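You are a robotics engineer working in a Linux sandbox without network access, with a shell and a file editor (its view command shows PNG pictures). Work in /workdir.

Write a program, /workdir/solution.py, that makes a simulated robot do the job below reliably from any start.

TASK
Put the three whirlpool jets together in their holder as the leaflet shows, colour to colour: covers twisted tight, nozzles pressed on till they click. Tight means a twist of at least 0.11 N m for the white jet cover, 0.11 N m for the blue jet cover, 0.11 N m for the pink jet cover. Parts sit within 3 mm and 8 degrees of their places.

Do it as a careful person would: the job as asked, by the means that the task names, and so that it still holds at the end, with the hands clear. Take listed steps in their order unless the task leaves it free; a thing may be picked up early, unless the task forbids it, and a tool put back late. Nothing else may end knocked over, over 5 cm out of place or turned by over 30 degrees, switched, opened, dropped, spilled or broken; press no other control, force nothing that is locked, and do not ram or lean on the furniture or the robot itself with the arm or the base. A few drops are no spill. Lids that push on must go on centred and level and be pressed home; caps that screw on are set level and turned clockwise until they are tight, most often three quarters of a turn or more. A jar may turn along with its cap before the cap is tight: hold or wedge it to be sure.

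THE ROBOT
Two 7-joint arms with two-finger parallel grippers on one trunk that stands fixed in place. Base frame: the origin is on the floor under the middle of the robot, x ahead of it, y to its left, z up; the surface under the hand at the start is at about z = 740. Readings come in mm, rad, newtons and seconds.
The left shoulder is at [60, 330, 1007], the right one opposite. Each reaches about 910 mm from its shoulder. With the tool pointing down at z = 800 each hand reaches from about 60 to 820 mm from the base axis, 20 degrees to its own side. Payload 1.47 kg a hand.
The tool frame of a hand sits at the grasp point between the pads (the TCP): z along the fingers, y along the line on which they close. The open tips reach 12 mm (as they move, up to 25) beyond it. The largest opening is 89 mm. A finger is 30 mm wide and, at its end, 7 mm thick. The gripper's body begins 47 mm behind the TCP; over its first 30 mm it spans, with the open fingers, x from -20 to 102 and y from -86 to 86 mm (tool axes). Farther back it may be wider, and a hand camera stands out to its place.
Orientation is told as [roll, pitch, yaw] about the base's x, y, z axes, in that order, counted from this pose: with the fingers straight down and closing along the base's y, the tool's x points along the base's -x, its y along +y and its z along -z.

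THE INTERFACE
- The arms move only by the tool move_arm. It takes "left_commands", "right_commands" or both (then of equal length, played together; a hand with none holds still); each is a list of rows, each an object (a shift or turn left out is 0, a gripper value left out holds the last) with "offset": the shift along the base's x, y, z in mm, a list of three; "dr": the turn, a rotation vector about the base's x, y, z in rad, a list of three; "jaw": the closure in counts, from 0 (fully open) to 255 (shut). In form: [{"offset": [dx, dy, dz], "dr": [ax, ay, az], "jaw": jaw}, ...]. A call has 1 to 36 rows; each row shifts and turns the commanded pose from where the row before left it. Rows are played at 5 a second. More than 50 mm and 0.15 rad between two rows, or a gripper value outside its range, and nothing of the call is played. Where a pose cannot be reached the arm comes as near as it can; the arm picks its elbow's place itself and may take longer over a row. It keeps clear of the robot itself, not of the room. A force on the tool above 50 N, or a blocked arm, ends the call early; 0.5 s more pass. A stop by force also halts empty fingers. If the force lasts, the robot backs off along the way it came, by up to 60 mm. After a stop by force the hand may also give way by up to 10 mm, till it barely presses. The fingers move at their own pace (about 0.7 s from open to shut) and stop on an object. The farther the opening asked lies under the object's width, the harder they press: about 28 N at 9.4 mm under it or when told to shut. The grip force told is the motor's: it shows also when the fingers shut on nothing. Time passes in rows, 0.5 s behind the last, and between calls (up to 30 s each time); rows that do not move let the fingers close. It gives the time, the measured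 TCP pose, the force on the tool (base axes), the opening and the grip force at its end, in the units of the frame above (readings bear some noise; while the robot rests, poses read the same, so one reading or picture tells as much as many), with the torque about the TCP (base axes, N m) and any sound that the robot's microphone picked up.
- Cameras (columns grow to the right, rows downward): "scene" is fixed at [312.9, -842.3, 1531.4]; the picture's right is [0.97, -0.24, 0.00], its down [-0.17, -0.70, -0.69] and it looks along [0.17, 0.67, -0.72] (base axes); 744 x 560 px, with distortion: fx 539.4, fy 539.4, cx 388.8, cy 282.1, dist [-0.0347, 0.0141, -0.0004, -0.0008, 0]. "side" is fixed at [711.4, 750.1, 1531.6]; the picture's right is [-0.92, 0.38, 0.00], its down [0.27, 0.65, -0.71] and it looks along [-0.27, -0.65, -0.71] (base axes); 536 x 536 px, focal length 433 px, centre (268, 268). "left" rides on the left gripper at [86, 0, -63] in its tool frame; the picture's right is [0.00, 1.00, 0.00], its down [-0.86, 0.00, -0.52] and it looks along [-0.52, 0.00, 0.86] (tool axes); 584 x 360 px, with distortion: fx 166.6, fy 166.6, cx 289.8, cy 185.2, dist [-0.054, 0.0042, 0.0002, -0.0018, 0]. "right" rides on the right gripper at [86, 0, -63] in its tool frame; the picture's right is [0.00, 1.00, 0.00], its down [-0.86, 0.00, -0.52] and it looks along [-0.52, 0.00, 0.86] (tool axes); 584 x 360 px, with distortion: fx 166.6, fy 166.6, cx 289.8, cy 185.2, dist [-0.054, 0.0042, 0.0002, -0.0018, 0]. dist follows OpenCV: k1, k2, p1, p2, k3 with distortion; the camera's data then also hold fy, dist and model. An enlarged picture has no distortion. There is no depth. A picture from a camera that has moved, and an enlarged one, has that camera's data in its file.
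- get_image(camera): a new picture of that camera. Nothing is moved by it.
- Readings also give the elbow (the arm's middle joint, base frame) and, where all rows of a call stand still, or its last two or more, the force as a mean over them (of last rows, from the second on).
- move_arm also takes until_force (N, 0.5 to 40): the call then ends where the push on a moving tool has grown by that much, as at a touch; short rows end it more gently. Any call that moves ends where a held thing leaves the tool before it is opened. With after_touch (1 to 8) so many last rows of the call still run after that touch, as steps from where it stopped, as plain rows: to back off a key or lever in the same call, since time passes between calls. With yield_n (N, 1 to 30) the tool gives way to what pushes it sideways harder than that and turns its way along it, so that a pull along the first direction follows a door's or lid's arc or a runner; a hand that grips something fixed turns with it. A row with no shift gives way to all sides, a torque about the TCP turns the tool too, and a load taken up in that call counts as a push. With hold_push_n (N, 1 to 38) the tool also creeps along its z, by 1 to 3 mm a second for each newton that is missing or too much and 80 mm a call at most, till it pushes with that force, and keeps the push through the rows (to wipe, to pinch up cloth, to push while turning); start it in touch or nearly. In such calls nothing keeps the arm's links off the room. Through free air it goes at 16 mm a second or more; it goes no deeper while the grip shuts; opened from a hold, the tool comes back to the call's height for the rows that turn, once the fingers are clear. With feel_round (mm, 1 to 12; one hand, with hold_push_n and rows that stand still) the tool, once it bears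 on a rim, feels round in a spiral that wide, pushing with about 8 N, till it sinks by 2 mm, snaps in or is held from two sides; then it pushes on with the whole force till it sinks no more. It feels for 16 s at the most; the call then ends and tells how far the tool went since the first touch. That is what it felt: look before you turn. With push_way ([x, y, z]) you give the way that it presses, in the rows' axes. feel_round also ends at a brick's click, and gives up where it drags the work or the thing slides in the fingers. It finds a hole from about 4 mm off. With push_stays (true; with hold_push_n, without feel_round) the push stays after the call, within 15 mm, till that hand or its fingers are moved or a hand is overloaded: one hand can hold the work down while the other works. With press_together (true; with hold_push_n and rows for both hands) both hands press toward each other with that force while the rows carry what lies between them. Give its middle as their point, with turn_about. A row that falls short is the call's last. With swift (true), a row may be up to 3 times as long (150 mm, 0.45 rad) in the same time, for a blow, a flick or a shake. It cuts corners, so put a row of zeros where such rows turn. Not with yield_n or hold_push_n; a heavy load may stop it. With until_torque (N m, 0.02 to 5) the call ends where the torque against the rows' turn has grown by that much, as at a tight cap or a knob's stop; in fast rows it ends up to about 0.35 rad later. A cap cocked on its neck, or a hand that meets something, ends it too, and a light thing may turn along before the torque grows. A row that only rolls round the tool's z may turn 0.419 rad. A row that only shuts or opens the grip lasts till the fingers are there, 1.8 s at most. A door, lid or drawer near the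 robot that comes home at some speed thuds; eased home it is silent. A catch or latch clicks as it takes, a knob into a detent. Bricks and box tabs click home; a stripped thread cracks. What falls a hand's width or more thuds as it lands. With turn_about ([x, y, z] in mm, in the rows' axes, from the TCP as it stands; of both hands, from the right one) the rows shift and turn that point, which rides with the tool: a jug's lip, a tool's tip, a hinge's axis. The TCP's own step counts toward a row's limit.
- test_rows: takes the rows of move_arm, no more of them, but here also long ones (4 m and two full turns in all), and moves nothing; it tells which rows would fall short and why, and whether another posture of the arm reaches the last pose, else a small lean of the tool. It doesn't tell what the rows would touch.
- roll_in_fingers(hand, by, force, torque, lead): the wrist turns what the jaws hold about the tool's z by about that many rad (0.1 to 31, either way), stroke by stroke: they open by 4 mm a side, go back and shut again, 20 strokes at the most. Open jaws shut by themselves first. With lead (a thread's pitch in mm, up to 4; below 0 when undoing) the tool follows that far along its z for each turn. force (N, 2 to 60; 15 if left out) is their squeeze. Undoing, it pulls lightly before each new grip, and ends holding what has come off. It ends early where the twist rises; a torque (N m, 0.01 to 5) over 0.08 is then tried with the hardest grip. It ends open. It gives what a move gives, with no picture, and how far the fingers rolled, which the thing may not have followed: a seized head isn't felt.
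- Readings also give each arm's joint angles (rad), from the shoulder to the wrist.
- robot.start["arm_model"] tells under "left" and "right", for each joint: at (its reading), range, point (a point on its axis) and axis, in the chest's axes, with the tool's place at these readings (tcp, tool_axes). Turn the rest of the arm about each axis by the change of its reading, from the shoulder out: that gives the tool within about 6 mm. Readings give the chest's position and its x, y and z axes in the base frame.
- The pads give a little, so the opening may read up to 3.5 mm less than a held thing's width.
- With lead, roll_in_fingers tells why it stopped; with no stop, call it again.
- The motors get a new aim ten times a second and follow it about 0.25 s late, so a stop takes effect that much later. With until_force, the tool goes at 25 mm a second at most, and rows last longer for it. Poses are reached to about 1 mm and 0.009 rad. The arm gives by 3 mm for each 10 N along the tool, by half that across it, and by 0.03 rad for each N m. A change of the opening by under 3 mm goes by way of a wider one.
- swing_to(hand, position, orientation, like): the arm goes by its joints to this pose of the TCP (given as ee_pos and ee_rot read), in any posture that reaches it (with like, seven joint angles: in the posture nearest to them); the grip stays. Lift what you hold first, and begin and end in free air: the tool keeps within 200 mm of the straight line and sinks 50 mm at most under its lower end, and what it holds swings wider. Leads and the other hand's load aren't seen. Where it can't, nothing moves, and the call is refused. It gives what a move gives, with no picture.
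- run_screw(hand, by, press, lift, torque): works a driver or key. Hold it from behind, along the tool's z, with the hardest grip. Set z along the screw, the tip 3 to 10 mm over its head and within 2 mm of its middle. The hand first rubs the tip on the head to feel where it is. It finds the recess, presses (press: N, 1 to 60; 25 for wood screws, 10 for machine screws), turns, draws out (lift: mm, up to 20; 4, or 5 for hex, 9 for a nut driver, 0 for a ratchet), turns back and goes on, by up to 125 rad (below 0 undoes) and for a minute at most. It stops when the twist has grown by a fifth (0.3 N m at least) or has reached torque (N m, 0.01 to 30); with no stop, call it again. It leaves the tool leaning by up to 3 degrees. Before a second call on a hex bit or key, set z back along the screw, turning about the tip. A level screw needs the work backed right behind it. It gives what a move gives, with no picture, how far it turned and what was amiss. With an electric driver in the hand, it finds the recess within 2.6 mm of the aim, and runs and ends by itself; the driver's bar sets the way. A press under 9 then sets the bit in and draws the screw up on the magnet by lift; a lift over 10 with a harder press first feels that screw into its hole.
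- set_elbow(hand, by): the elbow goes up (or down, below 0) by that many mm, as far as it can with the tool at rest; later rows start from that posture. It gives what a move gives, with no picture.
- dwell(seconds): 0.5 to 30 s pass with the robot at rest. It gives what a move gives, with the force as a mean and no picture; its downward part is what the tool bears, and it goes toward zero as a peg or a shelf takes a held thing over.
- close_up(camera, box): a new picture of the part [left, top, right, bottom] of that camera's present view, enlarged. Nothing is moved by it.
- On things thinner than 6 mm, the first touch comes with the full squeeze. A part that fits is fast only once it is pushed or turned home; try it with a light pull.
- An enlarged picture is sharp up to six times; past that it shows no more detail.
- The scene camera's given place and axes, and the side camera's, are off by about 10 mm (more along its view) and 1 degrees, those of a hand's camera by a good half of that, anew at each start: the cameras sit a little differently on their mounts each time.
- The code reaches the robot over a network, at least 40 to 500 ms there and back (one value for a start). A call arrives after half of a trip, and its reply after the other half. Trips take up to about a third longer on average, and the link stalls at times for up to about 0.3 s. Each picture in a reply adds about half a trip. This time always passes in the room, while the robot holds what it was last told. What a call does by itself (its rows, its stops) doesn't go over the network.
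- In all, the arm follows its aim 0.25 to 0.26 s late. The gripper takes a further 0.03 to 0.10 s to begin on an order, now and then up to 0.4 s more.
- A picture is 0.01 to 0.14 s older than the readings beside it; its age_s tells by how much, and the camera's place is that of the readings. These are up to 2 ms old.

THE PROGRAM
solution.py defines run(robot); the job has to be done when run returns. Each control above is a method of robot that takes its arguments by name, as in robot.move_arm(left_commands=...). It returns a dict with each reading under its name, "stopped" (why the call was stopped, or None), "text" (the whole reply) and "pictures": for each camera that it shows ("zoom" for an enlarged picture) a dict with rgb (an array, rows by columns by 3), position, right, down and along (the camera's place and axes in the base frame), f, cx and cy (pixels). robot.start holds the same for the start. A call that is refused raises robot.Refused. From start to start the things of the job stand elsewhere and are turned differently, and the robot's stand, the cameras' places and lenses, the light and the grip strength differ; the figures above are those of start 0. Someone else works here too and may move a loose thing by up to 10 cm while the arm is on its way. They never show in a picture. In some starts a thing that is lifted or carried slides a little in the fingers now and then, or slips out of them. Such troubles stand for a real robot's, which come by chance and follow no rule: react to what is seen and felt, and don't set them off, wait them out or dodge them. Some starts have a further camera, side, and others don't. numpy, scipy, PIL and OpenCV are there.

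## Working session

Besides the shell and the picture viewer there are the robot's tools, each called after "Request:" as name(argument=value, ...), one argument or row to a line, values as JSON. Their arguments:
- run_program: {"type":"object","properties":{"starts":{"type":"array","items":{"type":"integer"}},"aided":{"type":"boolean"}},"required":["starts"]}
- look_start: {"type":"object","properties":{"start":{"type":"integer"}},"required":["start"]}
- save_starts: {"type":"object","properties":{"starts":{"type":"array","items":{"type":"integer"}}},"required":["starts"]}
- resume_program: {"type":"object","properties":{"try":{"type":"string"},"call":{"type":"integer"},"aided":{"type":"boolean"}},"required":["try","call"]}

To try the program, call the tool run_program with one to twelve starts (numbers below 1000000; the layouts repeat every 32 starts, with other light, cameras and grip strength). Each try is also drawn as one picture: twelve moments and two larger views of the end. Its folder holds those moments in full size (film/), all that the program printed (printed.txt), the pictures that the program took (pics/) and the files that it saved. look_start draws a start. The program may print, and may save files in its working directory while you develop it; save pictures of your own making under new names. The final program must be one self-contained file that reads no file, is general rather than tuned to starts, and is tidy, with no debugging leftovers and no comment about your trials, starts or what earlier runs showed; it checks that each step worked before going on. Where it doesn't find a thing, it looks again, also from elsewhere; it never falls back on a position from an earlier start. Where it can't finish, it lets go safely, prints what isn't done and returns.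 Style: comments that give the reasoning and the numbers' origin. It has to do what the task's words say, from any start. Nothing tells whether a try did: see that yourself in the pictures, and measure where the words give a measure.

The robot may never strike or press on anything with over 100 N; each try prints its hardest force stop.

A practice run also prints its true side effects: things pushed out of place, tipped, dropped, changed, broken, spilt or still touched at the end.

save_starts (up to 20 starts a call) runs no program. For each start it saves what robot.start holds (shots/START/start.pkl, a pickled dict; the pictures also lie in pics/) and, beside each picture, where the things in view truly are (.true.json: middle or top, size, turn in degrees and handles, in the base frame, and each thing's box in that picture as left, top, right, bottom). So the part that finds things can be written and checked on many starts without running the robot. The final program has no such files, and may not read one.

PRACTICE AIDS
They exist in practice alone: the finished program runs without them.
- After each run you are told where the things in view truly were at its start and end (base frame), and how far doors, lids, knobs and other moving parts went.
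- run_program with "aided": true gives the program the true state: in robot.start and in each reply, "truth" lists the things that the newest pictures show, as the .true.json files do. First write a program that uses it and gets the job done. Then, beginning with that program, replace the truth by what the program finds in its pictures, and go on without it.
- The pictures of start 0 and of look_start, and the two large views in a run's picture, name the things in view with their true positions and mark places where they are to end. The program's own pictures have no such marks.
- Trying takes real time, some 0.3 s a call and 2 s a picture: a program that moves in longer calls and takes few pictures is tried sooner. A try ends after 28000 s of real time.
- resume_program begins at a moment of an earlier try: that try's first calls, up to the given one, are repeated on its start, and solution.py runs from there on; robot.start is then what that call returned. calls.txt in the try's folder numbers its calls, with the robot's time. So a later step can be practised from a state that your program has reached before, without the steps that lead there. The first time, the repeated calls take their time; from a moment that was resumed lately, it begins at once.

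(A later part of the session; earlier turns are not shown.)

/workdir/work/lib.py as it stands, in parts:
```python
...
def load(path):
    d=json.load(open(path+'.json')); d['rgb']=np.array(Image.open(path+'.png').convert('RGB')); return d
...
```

```bash
cd /workdir && cat src/e_calib.py src/f_table.py work/build.sh work/dbg.py work/lib.py work/pc.py
```

```text
# ----------------------------------------------------------------------------------------------
# The hand cameras sit several mm and half a degree off their given places, which is more than
# the parts' play. The holder, seen from several sides, tells by how much.
# ----------------------------------------------------------------------------------------------

def calibrate(arm, holder):
    """Sets the arm's camera mount. Gives the holder's pose."""
    # The two rings on the arm's own side.
    target = holder.apply([-20.0, 0.0, 0.0]) + [0.0, arm.side * RING_PITCH / 2, 0.0]
    bearing = arm.bearing(target)
    views, matches = [], []
    # Turning the hand tells the camera's sideways error, leaning it the error in height, and
    # a change of distance its error in direction. Rows: winding, lean, height, set-back.
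    for wound, lean, height, back in ((0.45, 0.0, 220, 0), (0.45, 0.0, 110, 10), (1.7, 0.0, 110, 10),
                                      (3.1, 0.0, 110, 10), (3.1, -0.5, 120, 40)):
        arm.go(Pose(target - level(bearing, back) + height * UP, tool_axes(bearing + arm.side * wound, lean)),
               gap=FULL_GAP, rest=2)
        view = arm.zoom(target, 95.0)
        seen = slide_onto_edges(view, holder, holder_edges, 25.0, PLATE_TOP)
        seen, _ = refine(view, seen, holder_edges, SLIDE + SPIN + [[0, 0, 10, 0, 0, 0]], (8.0, 5.0, 3.0))
        seen, share = refine(view, seen, holder_edges, SLIDE + SPIN + RISE + ROCK)
        if share > 0.45:
            views.append(view)
            matches.append(view.match(seen, holder_edges(seen.inverse().apply(view.camera.p)), 2.0))
            holder = adjust(arm, holder, views, matches)
    if len(views) < 4:
        raise Trouble(f'the {arm.name} camera did not see the holder well enough')
    matches = []
    for view in views:
        view.set_mount(arm.mount)
        matches.append(view.match(holder, holder_edges(holder.inverse().apply(view.camera.p)), 2.0))
    return adjust(arm, holder, views, matches)


def adjust(arm, holder, views, matches):
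    """Find the mount and the holder's pose that fit all views at once."""
    def placed(x):
        return Pose(x[6:9], about_z(x[9]))

    def misfit(x):
        errors = []
        for view, pairs in zip(views, matches):
            view.set_mount(x[:6])
            errors.append(view.misfit(placed(x), pairs))
        # What the task says of the mount, and of the table's height, keeps the first fits sane.
        return np.concatenate(errors + [x[:3] / 0.02, x[3:6] / 10.0, [(x[8] - TABLE) / 1.0]])

    x = least_squares(misfit, np.concatenate([arm.mount, holder.p, [holder.yaw]]), x_scale='jac',
                      loss='soft_l1', f_scale=0.5, max_nfev=40).x
    arm.mount = x[:6]
    return placed(x)


# ----------------------------------------------------------------------------------------------
# Finding the parts: whatever hides the table's own colour is a thing, and an enlarged picture of
# it tells which
# ----------------------------------------------------------------------------------------------

CELL = 2.0
MAP = plan_grid((100, 1150), (-800, 800), TABLE + 5, CELL)


def hue(colours):
    """Red and blue against green, as logarithms: the same in light and in shade."""
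    tone = np.log(np.asarray(colours, float) + 8)
    return tone[..., ::2] - tone[..., 1:2]


def holder_distance(holder, points):
    """Horizontal distance from the holder's plate; below zero over it."""
    q = holder.inverse().apply(points)
    dx = np.abs(q[..., 0] - np.mean(PLATE_X)) - np.ptp(PLATE_X) / 2
    dy = np.abs(q[..., 1]) - PLATE_Y
    return np.hypot(np.maximum(dx, 0), np.maximum(dy, 0)) + np.minimum(np.maximum(dx, dy), 0)


def table_hue(view, holder):
    """The table's colour in this camera, taken from a band round the holder."""
    colours, seen = view.colours_at(MAP)
    return np.median(hue(colours[seen & (np.abs(holder_distance(holder, MAP) - 60) < 45)]), axis=0)


def bare_table(view, colour):
    """Where on the map a picture shows bare table, and where it shows anything."""
    colours, seen = view.colours_at(MAP)
    # Beyond 65 degrees from the vertical a part's picture is smeared over too much table.
    eye = view.camera.p
    seen &= np.hypot(MAP[..., 0] - eye[0], MAP[..., 1] - eye[1]) < 2.1 * (eye[2] - TABLE)
    # As a share of the table's own saturation, its sheen reads 0.65, the bush 0.45 and white 0.15.
    hues = cv2.GaussianBlur(hue(colours).astype(np.float32), (0, 0), 0.8)
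    share = hues @ colour / (colour @ colour)
    like = seen & (np.linalg.norm(hues - share[..., None] * colour, axis=2) < 0.12) & (np.abs(share - 1.1) < 0.6)
    # The sheen changes slowly from place to place, so each cell is compared with its surroundings too.
    around = cv2.blur(share * like, (25, 25)) / np.maximum(cv2.blur(like.astype(float), (25, 25)), 1e-3)
    return ndimage.binary_opening(like & (share > 0.75 * around), np.ones((2, 2))), seen


def islands(bare, known):
    """Middles and radii of the round patches that hide the table, the largest first."""
    things = ndimage.binary_closing(known & ~bare, np.ones((3, 3)))
    depth = cv2.distanceTransform(things.astype(np.uint8), cv2.DIST_L2, 5) * CELL
    peaks = np.argwhere((depth == ndimage.maximum_filter(depth, 7)) & (depth > 5.0) & (depth < 64.0))
    found = []
    for i, j in sorted(peaks, key=lambda peak: -depth[peak[0], peak[1]]):
        middle, radius = MAP[i, j], float(depth[i, j])
        if any(apart(middle, other) < 1.25 * size + 8 for other, size in found):
            continue
        cells = np.round(arc(1.2 * radius + 12, 0)[:, :2] / CELL + [i, j]).astype(int)
        cells = tuple(np.clip(cells, 0, np.array(bare.shape) - 1).T)
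        # A part has table round it, where that can be seen; the corner of a big thing hasn't.
        if bare[cells].mean() > max(0.3, 0.55 * known[cells].mean()):
            found.append((middle, radius))
    return found


#!/bin/bash
# build.sh [main.py] : dev build; no argument: final build
cd /workdir
cat src/[a-y]_*.py > solution.py
if [ -n "$1" ]; then cat work/dbg.py "work/$1" >> solution.py; fi
python3 -c "import ast;ast.parse(open('solution.py').read())" && wc -l solution.py


# ---- development only
import pickle as _pk, traceback as _tb, time as _tm
_LOG=[]; _DBG=open('debug.txt','w')
def dbg(*a):
    print(*[np.round(x,2).tolist() if isinstance(x,np.ndarray) else round(x,3) if isinstance(x,float) else x for x in a],file=_DBG,flush=True)
_call0=Link.call
def _call(self,name,**a):
    r=_call0(self,name,**a)
    _LOG.append((name,a,{k:v for k,v in r.items() if k!='pictures'},list(r.get('pictures',{}))))
    if r.get('pictures'): dbg('  #%d pic %s'%(len(_LOG),name))
    elif 'left_ee_pos' in r:
        h=a.get('hand') or ('left' if 'left_commands' in a else 'right')
        extra=[l for l in r['text'].split('\n') if not l.startswith(('clock','left_','right_','chest')) and 'joints allow' not in l]
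        o={k:v for k,v in a.items() if 'commands' not in k}
        dbg('  #%d t%.0f %s n%d %s p%s r%s F%s M%s gap %.1f/%.0f j7 %.2f %s'%(len(_LOG),r['clock'],h[0],len(a.get(h+'_commands',[])),o or '',r[h+'_ee_pos'],r[h+'_ee_rot'],r.get(h+'_mean force',r[h+'_contact_force']),r[h+'_moment'][2],r[h+'_finger_gap'],r[h+'_grasp_force'],r[h+'_joint angles'][6],' | '.join(extra)[:400]))
    return r
Link.call=_call
def _save(robot):
    _pk.dump(({k:v for k,v in robot.start.items() if k!='pictures'},_LOG),open('log.pkl','wb'))
import glob, json, pickle, sys, time
from PIL import Image
import os
if os.path.exists("/workdir/work/a.png"): os.remove("/workdir/work/a.png")
_src=''.join(open(f).read() for f in sorted(glob.glob('/workdir/src/[a-y]_*.py')))
open('/workdir/work/_all.py','w').write(_src)
from _all import *
def load(path):
    d=json.load(open(path+'.json')); d['rgb']=np.array(Image.open(path+'.png').convert('RGB')); return d
def over(view,items,sc=2,gam=.7):
    im=cv2.resize((255*(view.rgb/255.)**gam).astype(np.uint8),None,fx=sc,fy=sc,interpolation=cv2.INTER_CUBIC)
    for pose,e,col in items:
        for u in (view.outline(pose,e)[1]+.5)*sc-.5: cv2.circle(im,(int(round(u[0])),int(round(u[1]))),1 if sc>1 else 0,col,-1)
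    return im
def tile(ims,cols,out='/workdir/work/a.png'):
    h=max(i.shape[0] for i in ims); w=max(i.shape[1] for i in ims)
    W=np.zeros((h*((len(ims)+cols-1)//cols),w*cols,3),np.uint8)
    for k,i in enumerate(ims): W[h*(k//cols):h*(k//cols)+i.shape[0],w*(k%cols):w*(k%cols)+i.shape[1]]=i
    Image.fromarray(W).save(out)
def picmap(run):
    s,log=pickle.load(open(run+'/log.pkl','rb'))
    files=[f[:-4] for f in sorted(glob.glob(run+'/pics/*.png'),key=lambda f:int(os.path.basename(f).split('_')[0])) if not os.path.basename(f).startswith('000')]
    calls=[i+1 for i,l in enumerate(log) if l[3]]
    return dict(zip(calls[::-1],files[::-1])),log
class Run:
    """offline access to a run's pictures with calibration"""
    def __init__(s,run):
        s.dir='/workdir/runs/'+run; s.m,s.log=picmap(s.dir); s.cal={}
        f=s.dir+'/cal.pkl'
        if os.path.exists(f): s.cal=pickle.load(open(f,'rb')); return
        h0=max((find_holder(View(load(s.dir+'/pics/000_'+h))) for h in('left','right')),key=lambda x:x[1])[0]
        for h in('left','right'):
            class A: mount=np.zeros(6)
            holder=h0; views=[];matches=[]
            for c in [c for c in sorted(s.m) if s.log[c-1][1]['camera']==h and s.log[c-1][0]=='close_up'][:5]:
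                view=s.view(c,A.mount)
                seen = slide_onto_edges(view, holder, holder_edges, 25.0, PLATE_TOP)
                seen, _ = refine(view, seen, holder_edges, SLIDE + SPIN + [[0, 0, 10, 0, 0, 0]], (8.0, 5.0, 3.0))
                seen, share = refine(view, seen, holder_edges, SLIDE + SPIN + RISE + ROCK)
                views.append(view); matches.append(view.match(seen, holder_edges(seen.inverse().apply(view.camera.p)), 2.0))
                holder=adjust(A,holder,views,matches)
            s.cal[h]=(A.mount,holder)
        pickle.dump(s.cal,open(f,'wb'))
    def hand(s,c): return s.log[c-1][1]['camera']
    def state(s,c):
        r=[l[2] for l in s.log[:c] if 'left_ee_pos' in l[2]][-1]; h=s.hand(c)
        return Pose(np.array(r[h+'_ee_pos']),Rotation.from_euler('xyz',r[h+'_ee_rot']).as_matrix()@tool_axes(0)),r[h+'_finger_gap']
    def view(s,c,M=None):
        c=min(k for k in s.m if k>=c)
        if M is None: M=s.cal[s.hand(c)][0]
        v=View(load(s.m[c]),M); P,g=s.state(c); mg=.7 if M.any() else 10
        for corners in hand_hulls(g): v.cover(P.apply(corners+mg*np.sign(corners-corners.mean(0))))
        return v
    def wides(s): return [c for c in sorted(s.m) if s.log[c-1][0]=='get_image' and s.hand(c) in('left','right')]
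def truth(st): return json.load(open('/workdir/shots/%d/pics/000_scene.true.json'%st))['things']
import sys; sys.path.insert(0,'/workdir/work')
from lib import *
# pc.py run cols scale calls...
m,log=picmap('/workdir/runs/'+sys.argv[1]); sc=float(sys.argv[3]); ims=[]
for c in sys.argv[4:]:
    c=str(min(k for k in m if k>=int(c)))
    im=load(m[int(c)])['rgb']; im=(255*(im/255.)**.75).astype(np.uint8)
    if im.shape[0]==360: im=im[::-1,::-1]
    im=cv2.resize(np.ascontiguousarray(im),None,fx=sc,fy=sc,interpolation=cv2.INTER_AREA if sc<1 else cv2.INTER_CUBIC)
    cv2.putText(im,c,(3,14),0,.5,(255,255,0),1); ims.append(im)
tile(ims,int(sys.argv[2]))
```

```bash
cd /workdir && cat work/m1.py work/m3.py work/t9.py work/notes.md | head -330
```

```text
def run(robot):
  try:
    link=Link(robot); L,R=link.arms
    holder,sc=max((find_holder(View(robot.start['pictures'][a.name])) for a in link.arms),key=lambda x:x[1])
    park=lambda a: Pose(np.array([340,a.side*430,960.]),tool_axes(a.side*0.8))
    for a,b in ((L,R),(R,L)):
        b.go(park(b))
        holder=calibrate(a,holder)
        print('CAL',a.name,np.round(a.mount,4),np.round(holder.p,2),round(holder.yaw,4))
        for x,y,z,lean in ((-90,140,210,0),(-90,420,210,0),(170,420,200,0.25),(150,140,200,0.25)):
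            p=holder.p+[x,a.side*y,z]
            g=Pose(p,tool_axes(a.bearing(p)+a.side*0.3,lean))
            while not a.reaches(g): g=g.shifted(level(a.bearing(p),-10))
            a.go(g); a.look()
            a.zoom(holder.p+[-150 if x<0 else 170,a.side*y,0],150)
    # the hand's shape
    L.go(Pose(np.array([450,120,900.]),tool_axes(0.0)),gap=25)
    R.go(Pose(np.array([450,-150,980.]),tool_axes(-1.57+3.14,0.0)) if False else Pose(np.array([400,-200,950.]),tool_axes(0.1)))
    for c in ('scene',):
        v=View(robot.start['pictures'][c])
        for yaw in (0,1.57):
            L.go(Pose(np.array([450,120,900.]),tool_axes(yaw)))
            u=v.project(np.array([450,120,980.])); w=170/v.pixel_size(np.array([450,120,980.]))
            link.call('close_up',camera=c,box=[int(max(u[0]-w*1.33,0)),int(max(u[1]-w,0)),int(min(u[0]+w*1.33,744)),int(min(u[1]+w,560))])
  finally: _save(robot)
HE=lambda e: np.vstack([HOUSING.edges(e),lug_edges(e)])
CE=lambda e: np.vstack([COVER.edges(e),stud_edges(e)])
GRIP={'housing':(5,14,HE),'bush':(16,1.5,BUSH.edges),'impeller':(16,15.7,IMPELLER.edges),'cover':(38,20.7,CE),'nozzle':(19,3,NOZZLE.edges)}
def sight(arm,p,yaw,h=100,back=45):
    R=tool_axes(yaw); return Pose(p+h*UP-back*R[:,0],R)
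def fit(arm,shape,P,free=SLIDE+SPIN,reach=8):
    v=arm.zoom(P.apply([0,0,shape.height/2]),shape.radius*1.25+6); E=GRIP[shape.name][2]
    if reach: P=slide_onto_edges(v,P,E,reach,shape.height/2)
    P,s=refine(v,P,E,free,(8,4,2))
    dbg('FIT',shape.name,P.p,P.yaw,'tilt',P.tilt,'share',s,'tool',(arm.pose.inverse()@P).p)
    return P
def pick(arm,shape,p,pyaw,yaw):
    w,t,E=GRIP[shape.name]
    P=Pose(at_height(p,arm.table),about_z(pyaw))
    arm.go(Pose(at_height(arm.aim.p,880),arm.aim.R),sight(arm,P.p,yaw,120),gap=60)
    P=fit(arm,shape,P)
    G=Pose(P.p+(t+tip_depth(w))*UP,tool_axes(yaw))
    arm.go(G.shifted(40*UP),gap=w+14)
    arm.move(G.shifted(12*UP),step=8,rest=0)
    dbg('down',arm.move(G,step=2,until_force=8))
    arm.set_gap(0)
    P=fit(arm,shape,P,SLIDE+SPIN,3); held=arm.pose.inverse()@P
    fit(arm,shape,P,SLIDE+SPIN+RISE+ROCK,0)
    arm.move(arm.aim.shifted(10*UP),step=3,rest=0); arm.go(arm.aim.shifted(60*UP),step=15)
    fit(arm,shape,arm.pose@held,SLIDE+SPIN+RISE+ROCK,0)
    return held
def lower(arm,shape,held,T,above,force=8):
    G=T@held.inverse()
    arm.go(Pose(at_height(G.p,arm.aim.p[2]),G.R),step=25)
    fit(arm,shape,arm.pose@held,SLIDE+SPIN+RISE+ROCK,0)
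    arm.move(G.shifted((above+10)*UP),step=10,rest=0); arm.move(G.shifted(above*UP),step=2)
    dbg('miss',(arm.pose@held).p-T.p)
    arm.zoom(T.p+10*UP,60)
    s=arm.move(G.shifted(-3*UP),step=1.5,until_force=force)
    dbg('LOWER',s,(arm.pose@held).p-T.p)
    arm.zoom(T.p+10*UP,60)
    fit(arm,shape,arm.pose@held,SLIDE+SPIN+RISE+ROCK,0)
def release(arm,w):
    arm.set_gap(w+8); arm.move(arm.aim.shifted(25*UP),step=5,rest=0); arm.go(arm.aim.shifted(50*UP))
def run(robot):
  try:
    link=Link(robot); L,R=link.arms
    holder,sc=max((find_holder(View(robot.start['pictures'][a.name])) for a in link.arms),key=lambda x:x[1])
    park=lambda a: Pose(np.array([340,a.side*430,960.]),tool_axes(a.side*0.8))
    R.go(park(R)); H=calibrate(L,holder); L.table=H.p[2]; dbg('CAL',L.mount,H.p,H.yaw)
    y=0.3
    held=pick(L,HOUSING,(414.5,284),np.radians(-178),y)
    T=H@Pose(np.array([0,0,PLATE_TOP]),about_z(np.pi))
    lower(L,HOUSING,held,T,12); release(L,5)
    L.go(sight(L,T.p,y,110)); J=fit(L,HOUSING,T,SLIDE+SPIN+RISE); dbg('in ring',(H.inverse()@J).p)
    J=fit(L,HOUSING,T)
    for shape,p,z in ((BUSH,(564,181),HOUSING_FLOOR),(IMPELLER,(663,110),HOUSING_FLOOR+8)):
        held=pick(L,shape,p,0,y)
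        lower(L,shape,held,Pose(J.p+z*UP),32-z+3); release(L,16)
        L.go(sight(L,T.p,y,110)); fit(L,shape,Pose(J.p+z*UP),SLIDE+RISE,2); L.zoom(J.p+15*UP,55)
    L.go(Pose(at_height(L.aim.p,900),L.aim.R),park(L))
    H=calibrate(R,holder); R.table=H.p[2]; dbg('CAL',R.mount,H.p,H.yaw)
    T=H@Pose(np.array([0,0,PLATE_TOP]),about_z(np.pi))
    y=0.1
    R.go(sight(R,T.p,y,110)); J=fit(R,HOUSING,T)
    held=pick(R,COVER,(420,-478),np.radians(122),-1.6)
    Tc=Pose(J.p+18*UP,about_z(np.radians(122)+1.7))
    lower(R,COVER,held,Tc,14)
    dbg('CHECKPOINT',len(_LOG))
    for k in range(14):
        s=R.move(Pose(R.aim.p,about_z(-0.4)@R.aim.R),hold_push_n=8,until_torque=0.2)
        if s: break
    link.call('dwell',seconds=1.0)
    C=fit(R,COVER,R.pose@held,SLIDE+SPIN+RISE,2)
    release(R,38)
    R.go(sight(R,T.p,0.1,130)); C=fit(R,COVER,C,SLIDE+SPIN+RISE,2); C=fit(R,COVER,C,SLIDE+SPIN,2)
    studs=C.apply([[34,0,COVER_TOP],[-34,0,COVER_TOP]])
    S=min(studs,key=lambda q:abs(wrap(heading(q-C.p)-np.pi+1.2)))
    y=heading(S-C.p)-np.pi
    held=pick(R,NOZZLE,(418,-189),0,wrap(y))
    lower(R,NOZZLE,held,Pose(S),10,force=30)
    link.call('dwell',seconds=1.0)
    release(R,19)
    R.go(sight(R,S,y,80,30)); fit(R,NOZZLE,Pose(S),SLIDE+RISE,2); R.zoom(C.p,60)
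    R.go(sight(R,S,y,40,-40)); R.zoom(C.p,60)
  finally: _save(robot)
import sys; sys.path.insert(0,'/workdir/work')
from lib import *
R=Run('006_start6'); h='right'
h0=max((find_holder(View(load(R.dir+'/pics/000_'+h))) for h in('left','right')),key=lambda x:x[1])[0]; print(h0.p,h0.yaw)
class A: mount=np.zeros(6)
holder=h0; views=[];matches=[]; ims=[]
for c in [c for c in sorted(R.m) if R.hand(c)==h and R.log[c-1][0]=='close_up'][:5]:
    view=R.view(c,A.mount)
    seen = slide_onto_edges(view, holder, holder_edges, 25.0, PLATE_TOP); a=seen.p.copy()
    seen, _ = refine(view, seen, holder_edges, SLIDE + SPIN + [[0, 0, 10, 0, 0, 0]], (8.0, 5.0, 3.0))
    seen, share = refine(view, seen, holder_edges, SLIDE + SPIN + RISE + ROCK)
    views.append(view); matches.append(view.match(seen, holder_edges(seen.inverse().apply(view.camera.p)), 2.0))
    ims.append(over(view,[(seen,holder_edges(seen.inverse().apply(view.camera.p)),(255,255,0))],sc=1))
    holder=adjust(A,holder,views,matches)
    print(c,np.round(a),np.round(seen.p,1),round(share,2),np.round(A.mount,3))
for s in range(16):
    S=pickle.load(open('/workdir/shots/%d/start.pkl'%s,'rb'))
    for h in('left','right'):
        P=Pose(np.array(S[h+'_ee_pos']),Rotation.from_euler('xyz',S[h+'_ee_rot']).as_matrix()@tool_axes(0))
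        c=P.inverse()@View(S['pictures'][h]).given
        print(np.round(c.p).astype(int),round(np.degrees(np.arccos(c.R[2,2]))),end=' ')
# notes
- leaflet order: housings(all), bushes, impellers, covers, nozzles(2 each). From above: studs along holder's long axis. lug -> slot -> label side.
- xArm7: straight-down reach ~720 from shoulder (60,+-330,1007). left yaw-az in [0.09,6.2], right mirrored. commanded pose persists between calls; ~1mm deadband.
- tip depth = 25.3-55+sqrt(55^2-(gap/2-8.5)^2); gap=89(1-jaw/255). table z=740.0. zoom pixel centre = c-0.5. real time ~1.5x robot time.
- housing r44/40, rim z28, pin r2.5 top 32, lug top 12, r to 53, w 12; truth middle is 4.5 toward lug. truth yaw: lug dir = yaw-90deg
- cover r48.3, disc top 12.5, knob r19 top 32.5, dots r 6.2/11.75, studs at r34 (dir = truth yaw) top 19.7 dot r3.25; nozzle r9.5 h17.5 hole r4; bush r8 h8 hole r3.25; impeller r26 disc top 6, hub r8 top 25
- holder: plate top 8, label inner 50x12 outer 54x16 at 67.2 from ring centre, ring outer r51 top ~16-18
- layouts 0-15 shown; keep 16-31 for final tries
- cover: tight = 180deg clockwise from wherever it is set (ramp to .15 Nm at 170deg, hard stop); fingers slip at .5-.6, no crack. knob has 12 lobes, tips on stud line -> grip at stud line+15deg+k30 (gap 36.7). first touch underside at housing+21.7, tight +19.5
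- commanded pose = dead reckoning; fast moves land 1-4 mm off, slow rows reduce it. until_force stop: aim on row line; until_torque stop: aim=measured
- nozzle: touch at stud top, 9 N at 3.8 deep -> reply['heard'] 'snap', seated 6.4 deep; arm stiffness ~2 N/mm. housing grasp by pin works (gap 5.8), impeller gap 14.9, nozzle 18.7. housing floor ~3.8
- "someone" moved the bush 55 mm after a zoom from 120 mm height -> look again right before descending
```

View /workdir/start0/pics/000_scene.png

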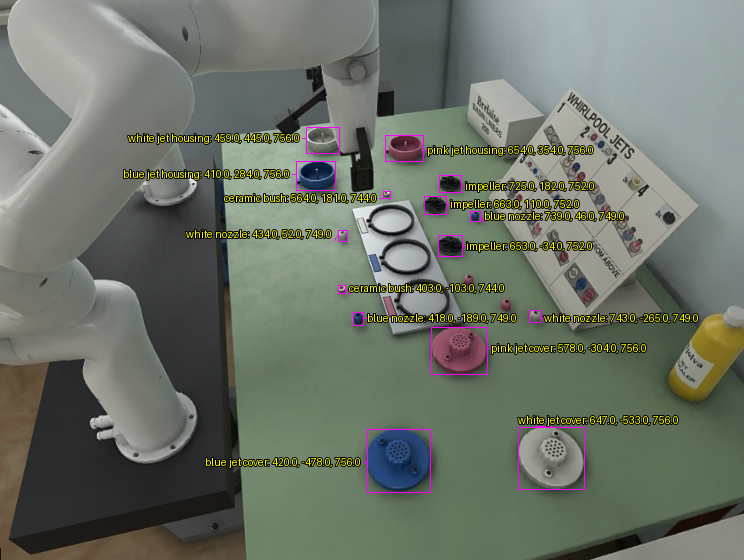

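```bash
cd /workdir && cat > work/t10.py <<'E'
import sys; sys.path.insert(0,'/workdir/work')
from lib import *
for s in range(16):
    T={}
    for f in glob.glob('/workdir/shots/%d/pics/*.true.json'%s):
        for t in json.load(open(f))['things']:
            p=t.get('middle') or t.get('top'); T[(t['name'],round(p[0]),round(p[1]))]=t
    if s==0: print(list(T.values())[0])
    print(s,' '.join('%s%d,%d'%(''.join(w[0] for w in n.replace('jet ','').replace('ceramic ','').split()),x,y) for n,x,y in sorted(T,key=lambda k:k[0].split()[-1])))
E
python3 work/t10.py; cat work/t8.py | head -60
```

```text
import sys; sys.path.insert(0,'/workdir/work')
from lib import *
ims=[]
for st in (0,4,6,10,13,15):
    R=Run('006_start%d'%st); W=R.wides()
    for c in (W[1],W[2],W[6]):
        v=R.view(c); H=R.cal[R.hand(c)][1]
        im=cv2.GaussianBlur(v.rgb.astype(np.float32),(0,0),.7)
        t=np.log(im+8); col=table_hue(v,H)
        g=-(hue(im)-col).mean(axis=2)
        gi=cv2.applyColorMap(np.clip(190+g*800,0,255).astype(np.uint8),cv2.COLORMAP_JET)[...,::-1]
        if c!=W[1]: ims+=[cv2.resize(x[::-1,::-1].copy(),None,fx=.7,fy=.7,interpolation=cv2.INTER_AREA) for x in (v.rgb,gi)]
        print(st,c,np.round(col,2),end='; ')
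tile(ims,4)Traceback (most recent call last):
  File "/workdir/work/t10.py", line 7, in <module>
    p=t.get('middle') or t.get('top'); T[(t['name'],round(p[0]),round(p[1]))]=t
                                                          ~^^^
TypeError: 'NoneType' object is not subscriptable
```

```bash
cd /workdir && python3 -c "
import json
print(json.load(open('shots/0/pics/000_scene.true.json'))['things'][:2])"
```

```text
[{'name': 'white jet housing', 'centre': [459.0, 445.0, 756.0], 'size': [88.0, 97.0, 32.0], 'yaw': 57.0, 'tilt': 0, 'foot_top_z': [740.0, 772.0], 'box': [306, 127, 339, 153]}, {'name': 'ceramic bush', 'centre': [564.0, 181.0, 744.0], 'size': [16.0, 16.0, 8.0], 'yaw': -5.0, 'tilt': 0, 'foot_top_z': [740.0, 748.0], 'box': [383, 191, 390, 198]}]
```

```bash
cd /workdir && sed -i "s/t.get('middle') or t.get('top')/t['centre']/" work/t10.py && python3 work/t10.py
```

```text
{'name': 'white jet housing', 'centre': [459.0, 445.0, 756.0], 'size': [88.0, 97.0, 32.0], 'yaw': 57.0, 'tilt': 0, 'foot_top_z': [740.0, 772.0], 'box': [386, 128, 432, 171]}
0 b564,181 b846,159 b403,-103 wc647,-533 bc420,-478 pc578,-304 wh459,445 bh410,284 ph654,354 i725,182 i663,110 i653,-34 wn743,-265 wn434,52 bn418,-189 bn739,46
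1 b829,104 b749,-216 b730,200 wc753,-471 bc444,-529 pc436,-346 wh533,327 bh729,85 ph665,301 i450,-118 i487,-22 i797,236 wn662,-303 wn618,-352 bn736,-39 bn695,-53
2 b478,-15 b567,213 b720,-97 wc775,-394 bc505,-533 pc432,-204 wh693,377 bh470,241 ph711,190 i862,238 i792,-152 i732,-6 wn763,-90 wn725,-176 bn682,-168 bn772,-278
3 b618,282 b403,-67 b761,-127 wc727,-409 bc429,-487 pc327,-164 wh335,388 bh394,75 ph629,431 i431,262 i682,9 i755,203 wn646,-244 wn711,127 bn757,-296 bn737,-75
4 b668,-68 b443,173 b782,238 wc647,-392 bc483,-466 pc331,-240 wh567,473 bh443,333 ph703,356 i446,62 i655,57 i691,220 wn748,-279 wn685,-131 bn714,-71 bn688,-241
5 b602,-199 b718,400 b771,72 wc785,-334 bc537,-375 pc388,-114 wh492,470 bh516,304 ph807,448 i652,312 i767,-11 i751,267 wn623,-355 wn783,-84 bn749,-144 bn389,-19
6 b366,60 b665,-26 b762,58 wc714,-302 bc427,-432 pc432,-186 wh460,505 bh342,346 ph697,432 i541,307 i353,128 i656,296 wn634,-195 wn579,-248 bn691,189 bn430,-57
7 b426,-54 b660,-219 b655,-35 wc765,-404 bc538,-535 pc482,-395 wh492,421 bh375,133 ph766,294 i741,136 i601,144 i716,40 wn405,-177 wn353,-173 bn676,-382 bn743,-211
8 b346,262 b717,-27 b702,-89 wc602,-390 bc366,-424 pc364,-108 wh398,513 bh532,374 ph697,443 i650,89 i652,210 i746,129 wn802,-295 wn653,-248 bn506,-206 bn617,-307
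9 b648,-105 b653,-197 b789,317 wc654,-298 bc588,-469 pc462,-307 wh547,497 bh550,302 ph682,411 i673,274 i374,-18 i840,255 wn849,-334 wn740,-154 bn716,77 bn645,17
10 b674,-115 b759,-255 b410,-9 wc662,-369 bc601,-570 pc333,-472 wh376,357 bh502,207 ph650,269 i782,244 i736,-28 i722,101 wn448,-343 wn415,-88 bn421,-135 bn437,-239
11 b446,-44 b707,-36 b331,55 wc623,-332 bc592,-524 pc374,-319 wh458,391 bh540,242 ph628,396 i695,187 i747,299 i740,92 wn765,-105 wn649,-168 bn414,-91 bn370,-40
12 b382,109 b509,-249 b677,198 wc623,-288 bc559,-424 pc389,-215 wh357,324 bh529,309 ph693,410 i713,-57 i685,81 i751,272 wn689,22 wn771,195 bn819,-209 bn711,-202
13 b692,-24 b744,-21 b774,-125 wc722,-425 bc530,-559 pc430,-359 wh707,451 bh403,327 ph842,296 i572,296 i639,214 i457,120 wn722,-253 wn718,121 bn431,-80 bn829,-101
14 b724,-92 b771,-147 b391,14 wc800,-373 bc501,-511 pc434,-288 wh564,462 bh483,250 ph647,321 i690,211 i707,130 i770,251 wn702,-139 wn708,-249 bn466,37 bn435,-69
15 b724,2 b652,-113 b643,154 wc692,-238 bc608,-377 pc505,-175 wh407,547 bh432,371 ph571,491 i761,301 i740,91 i726,387 wn664,-64 wn615,-199 bn650,279 bn678,47
```

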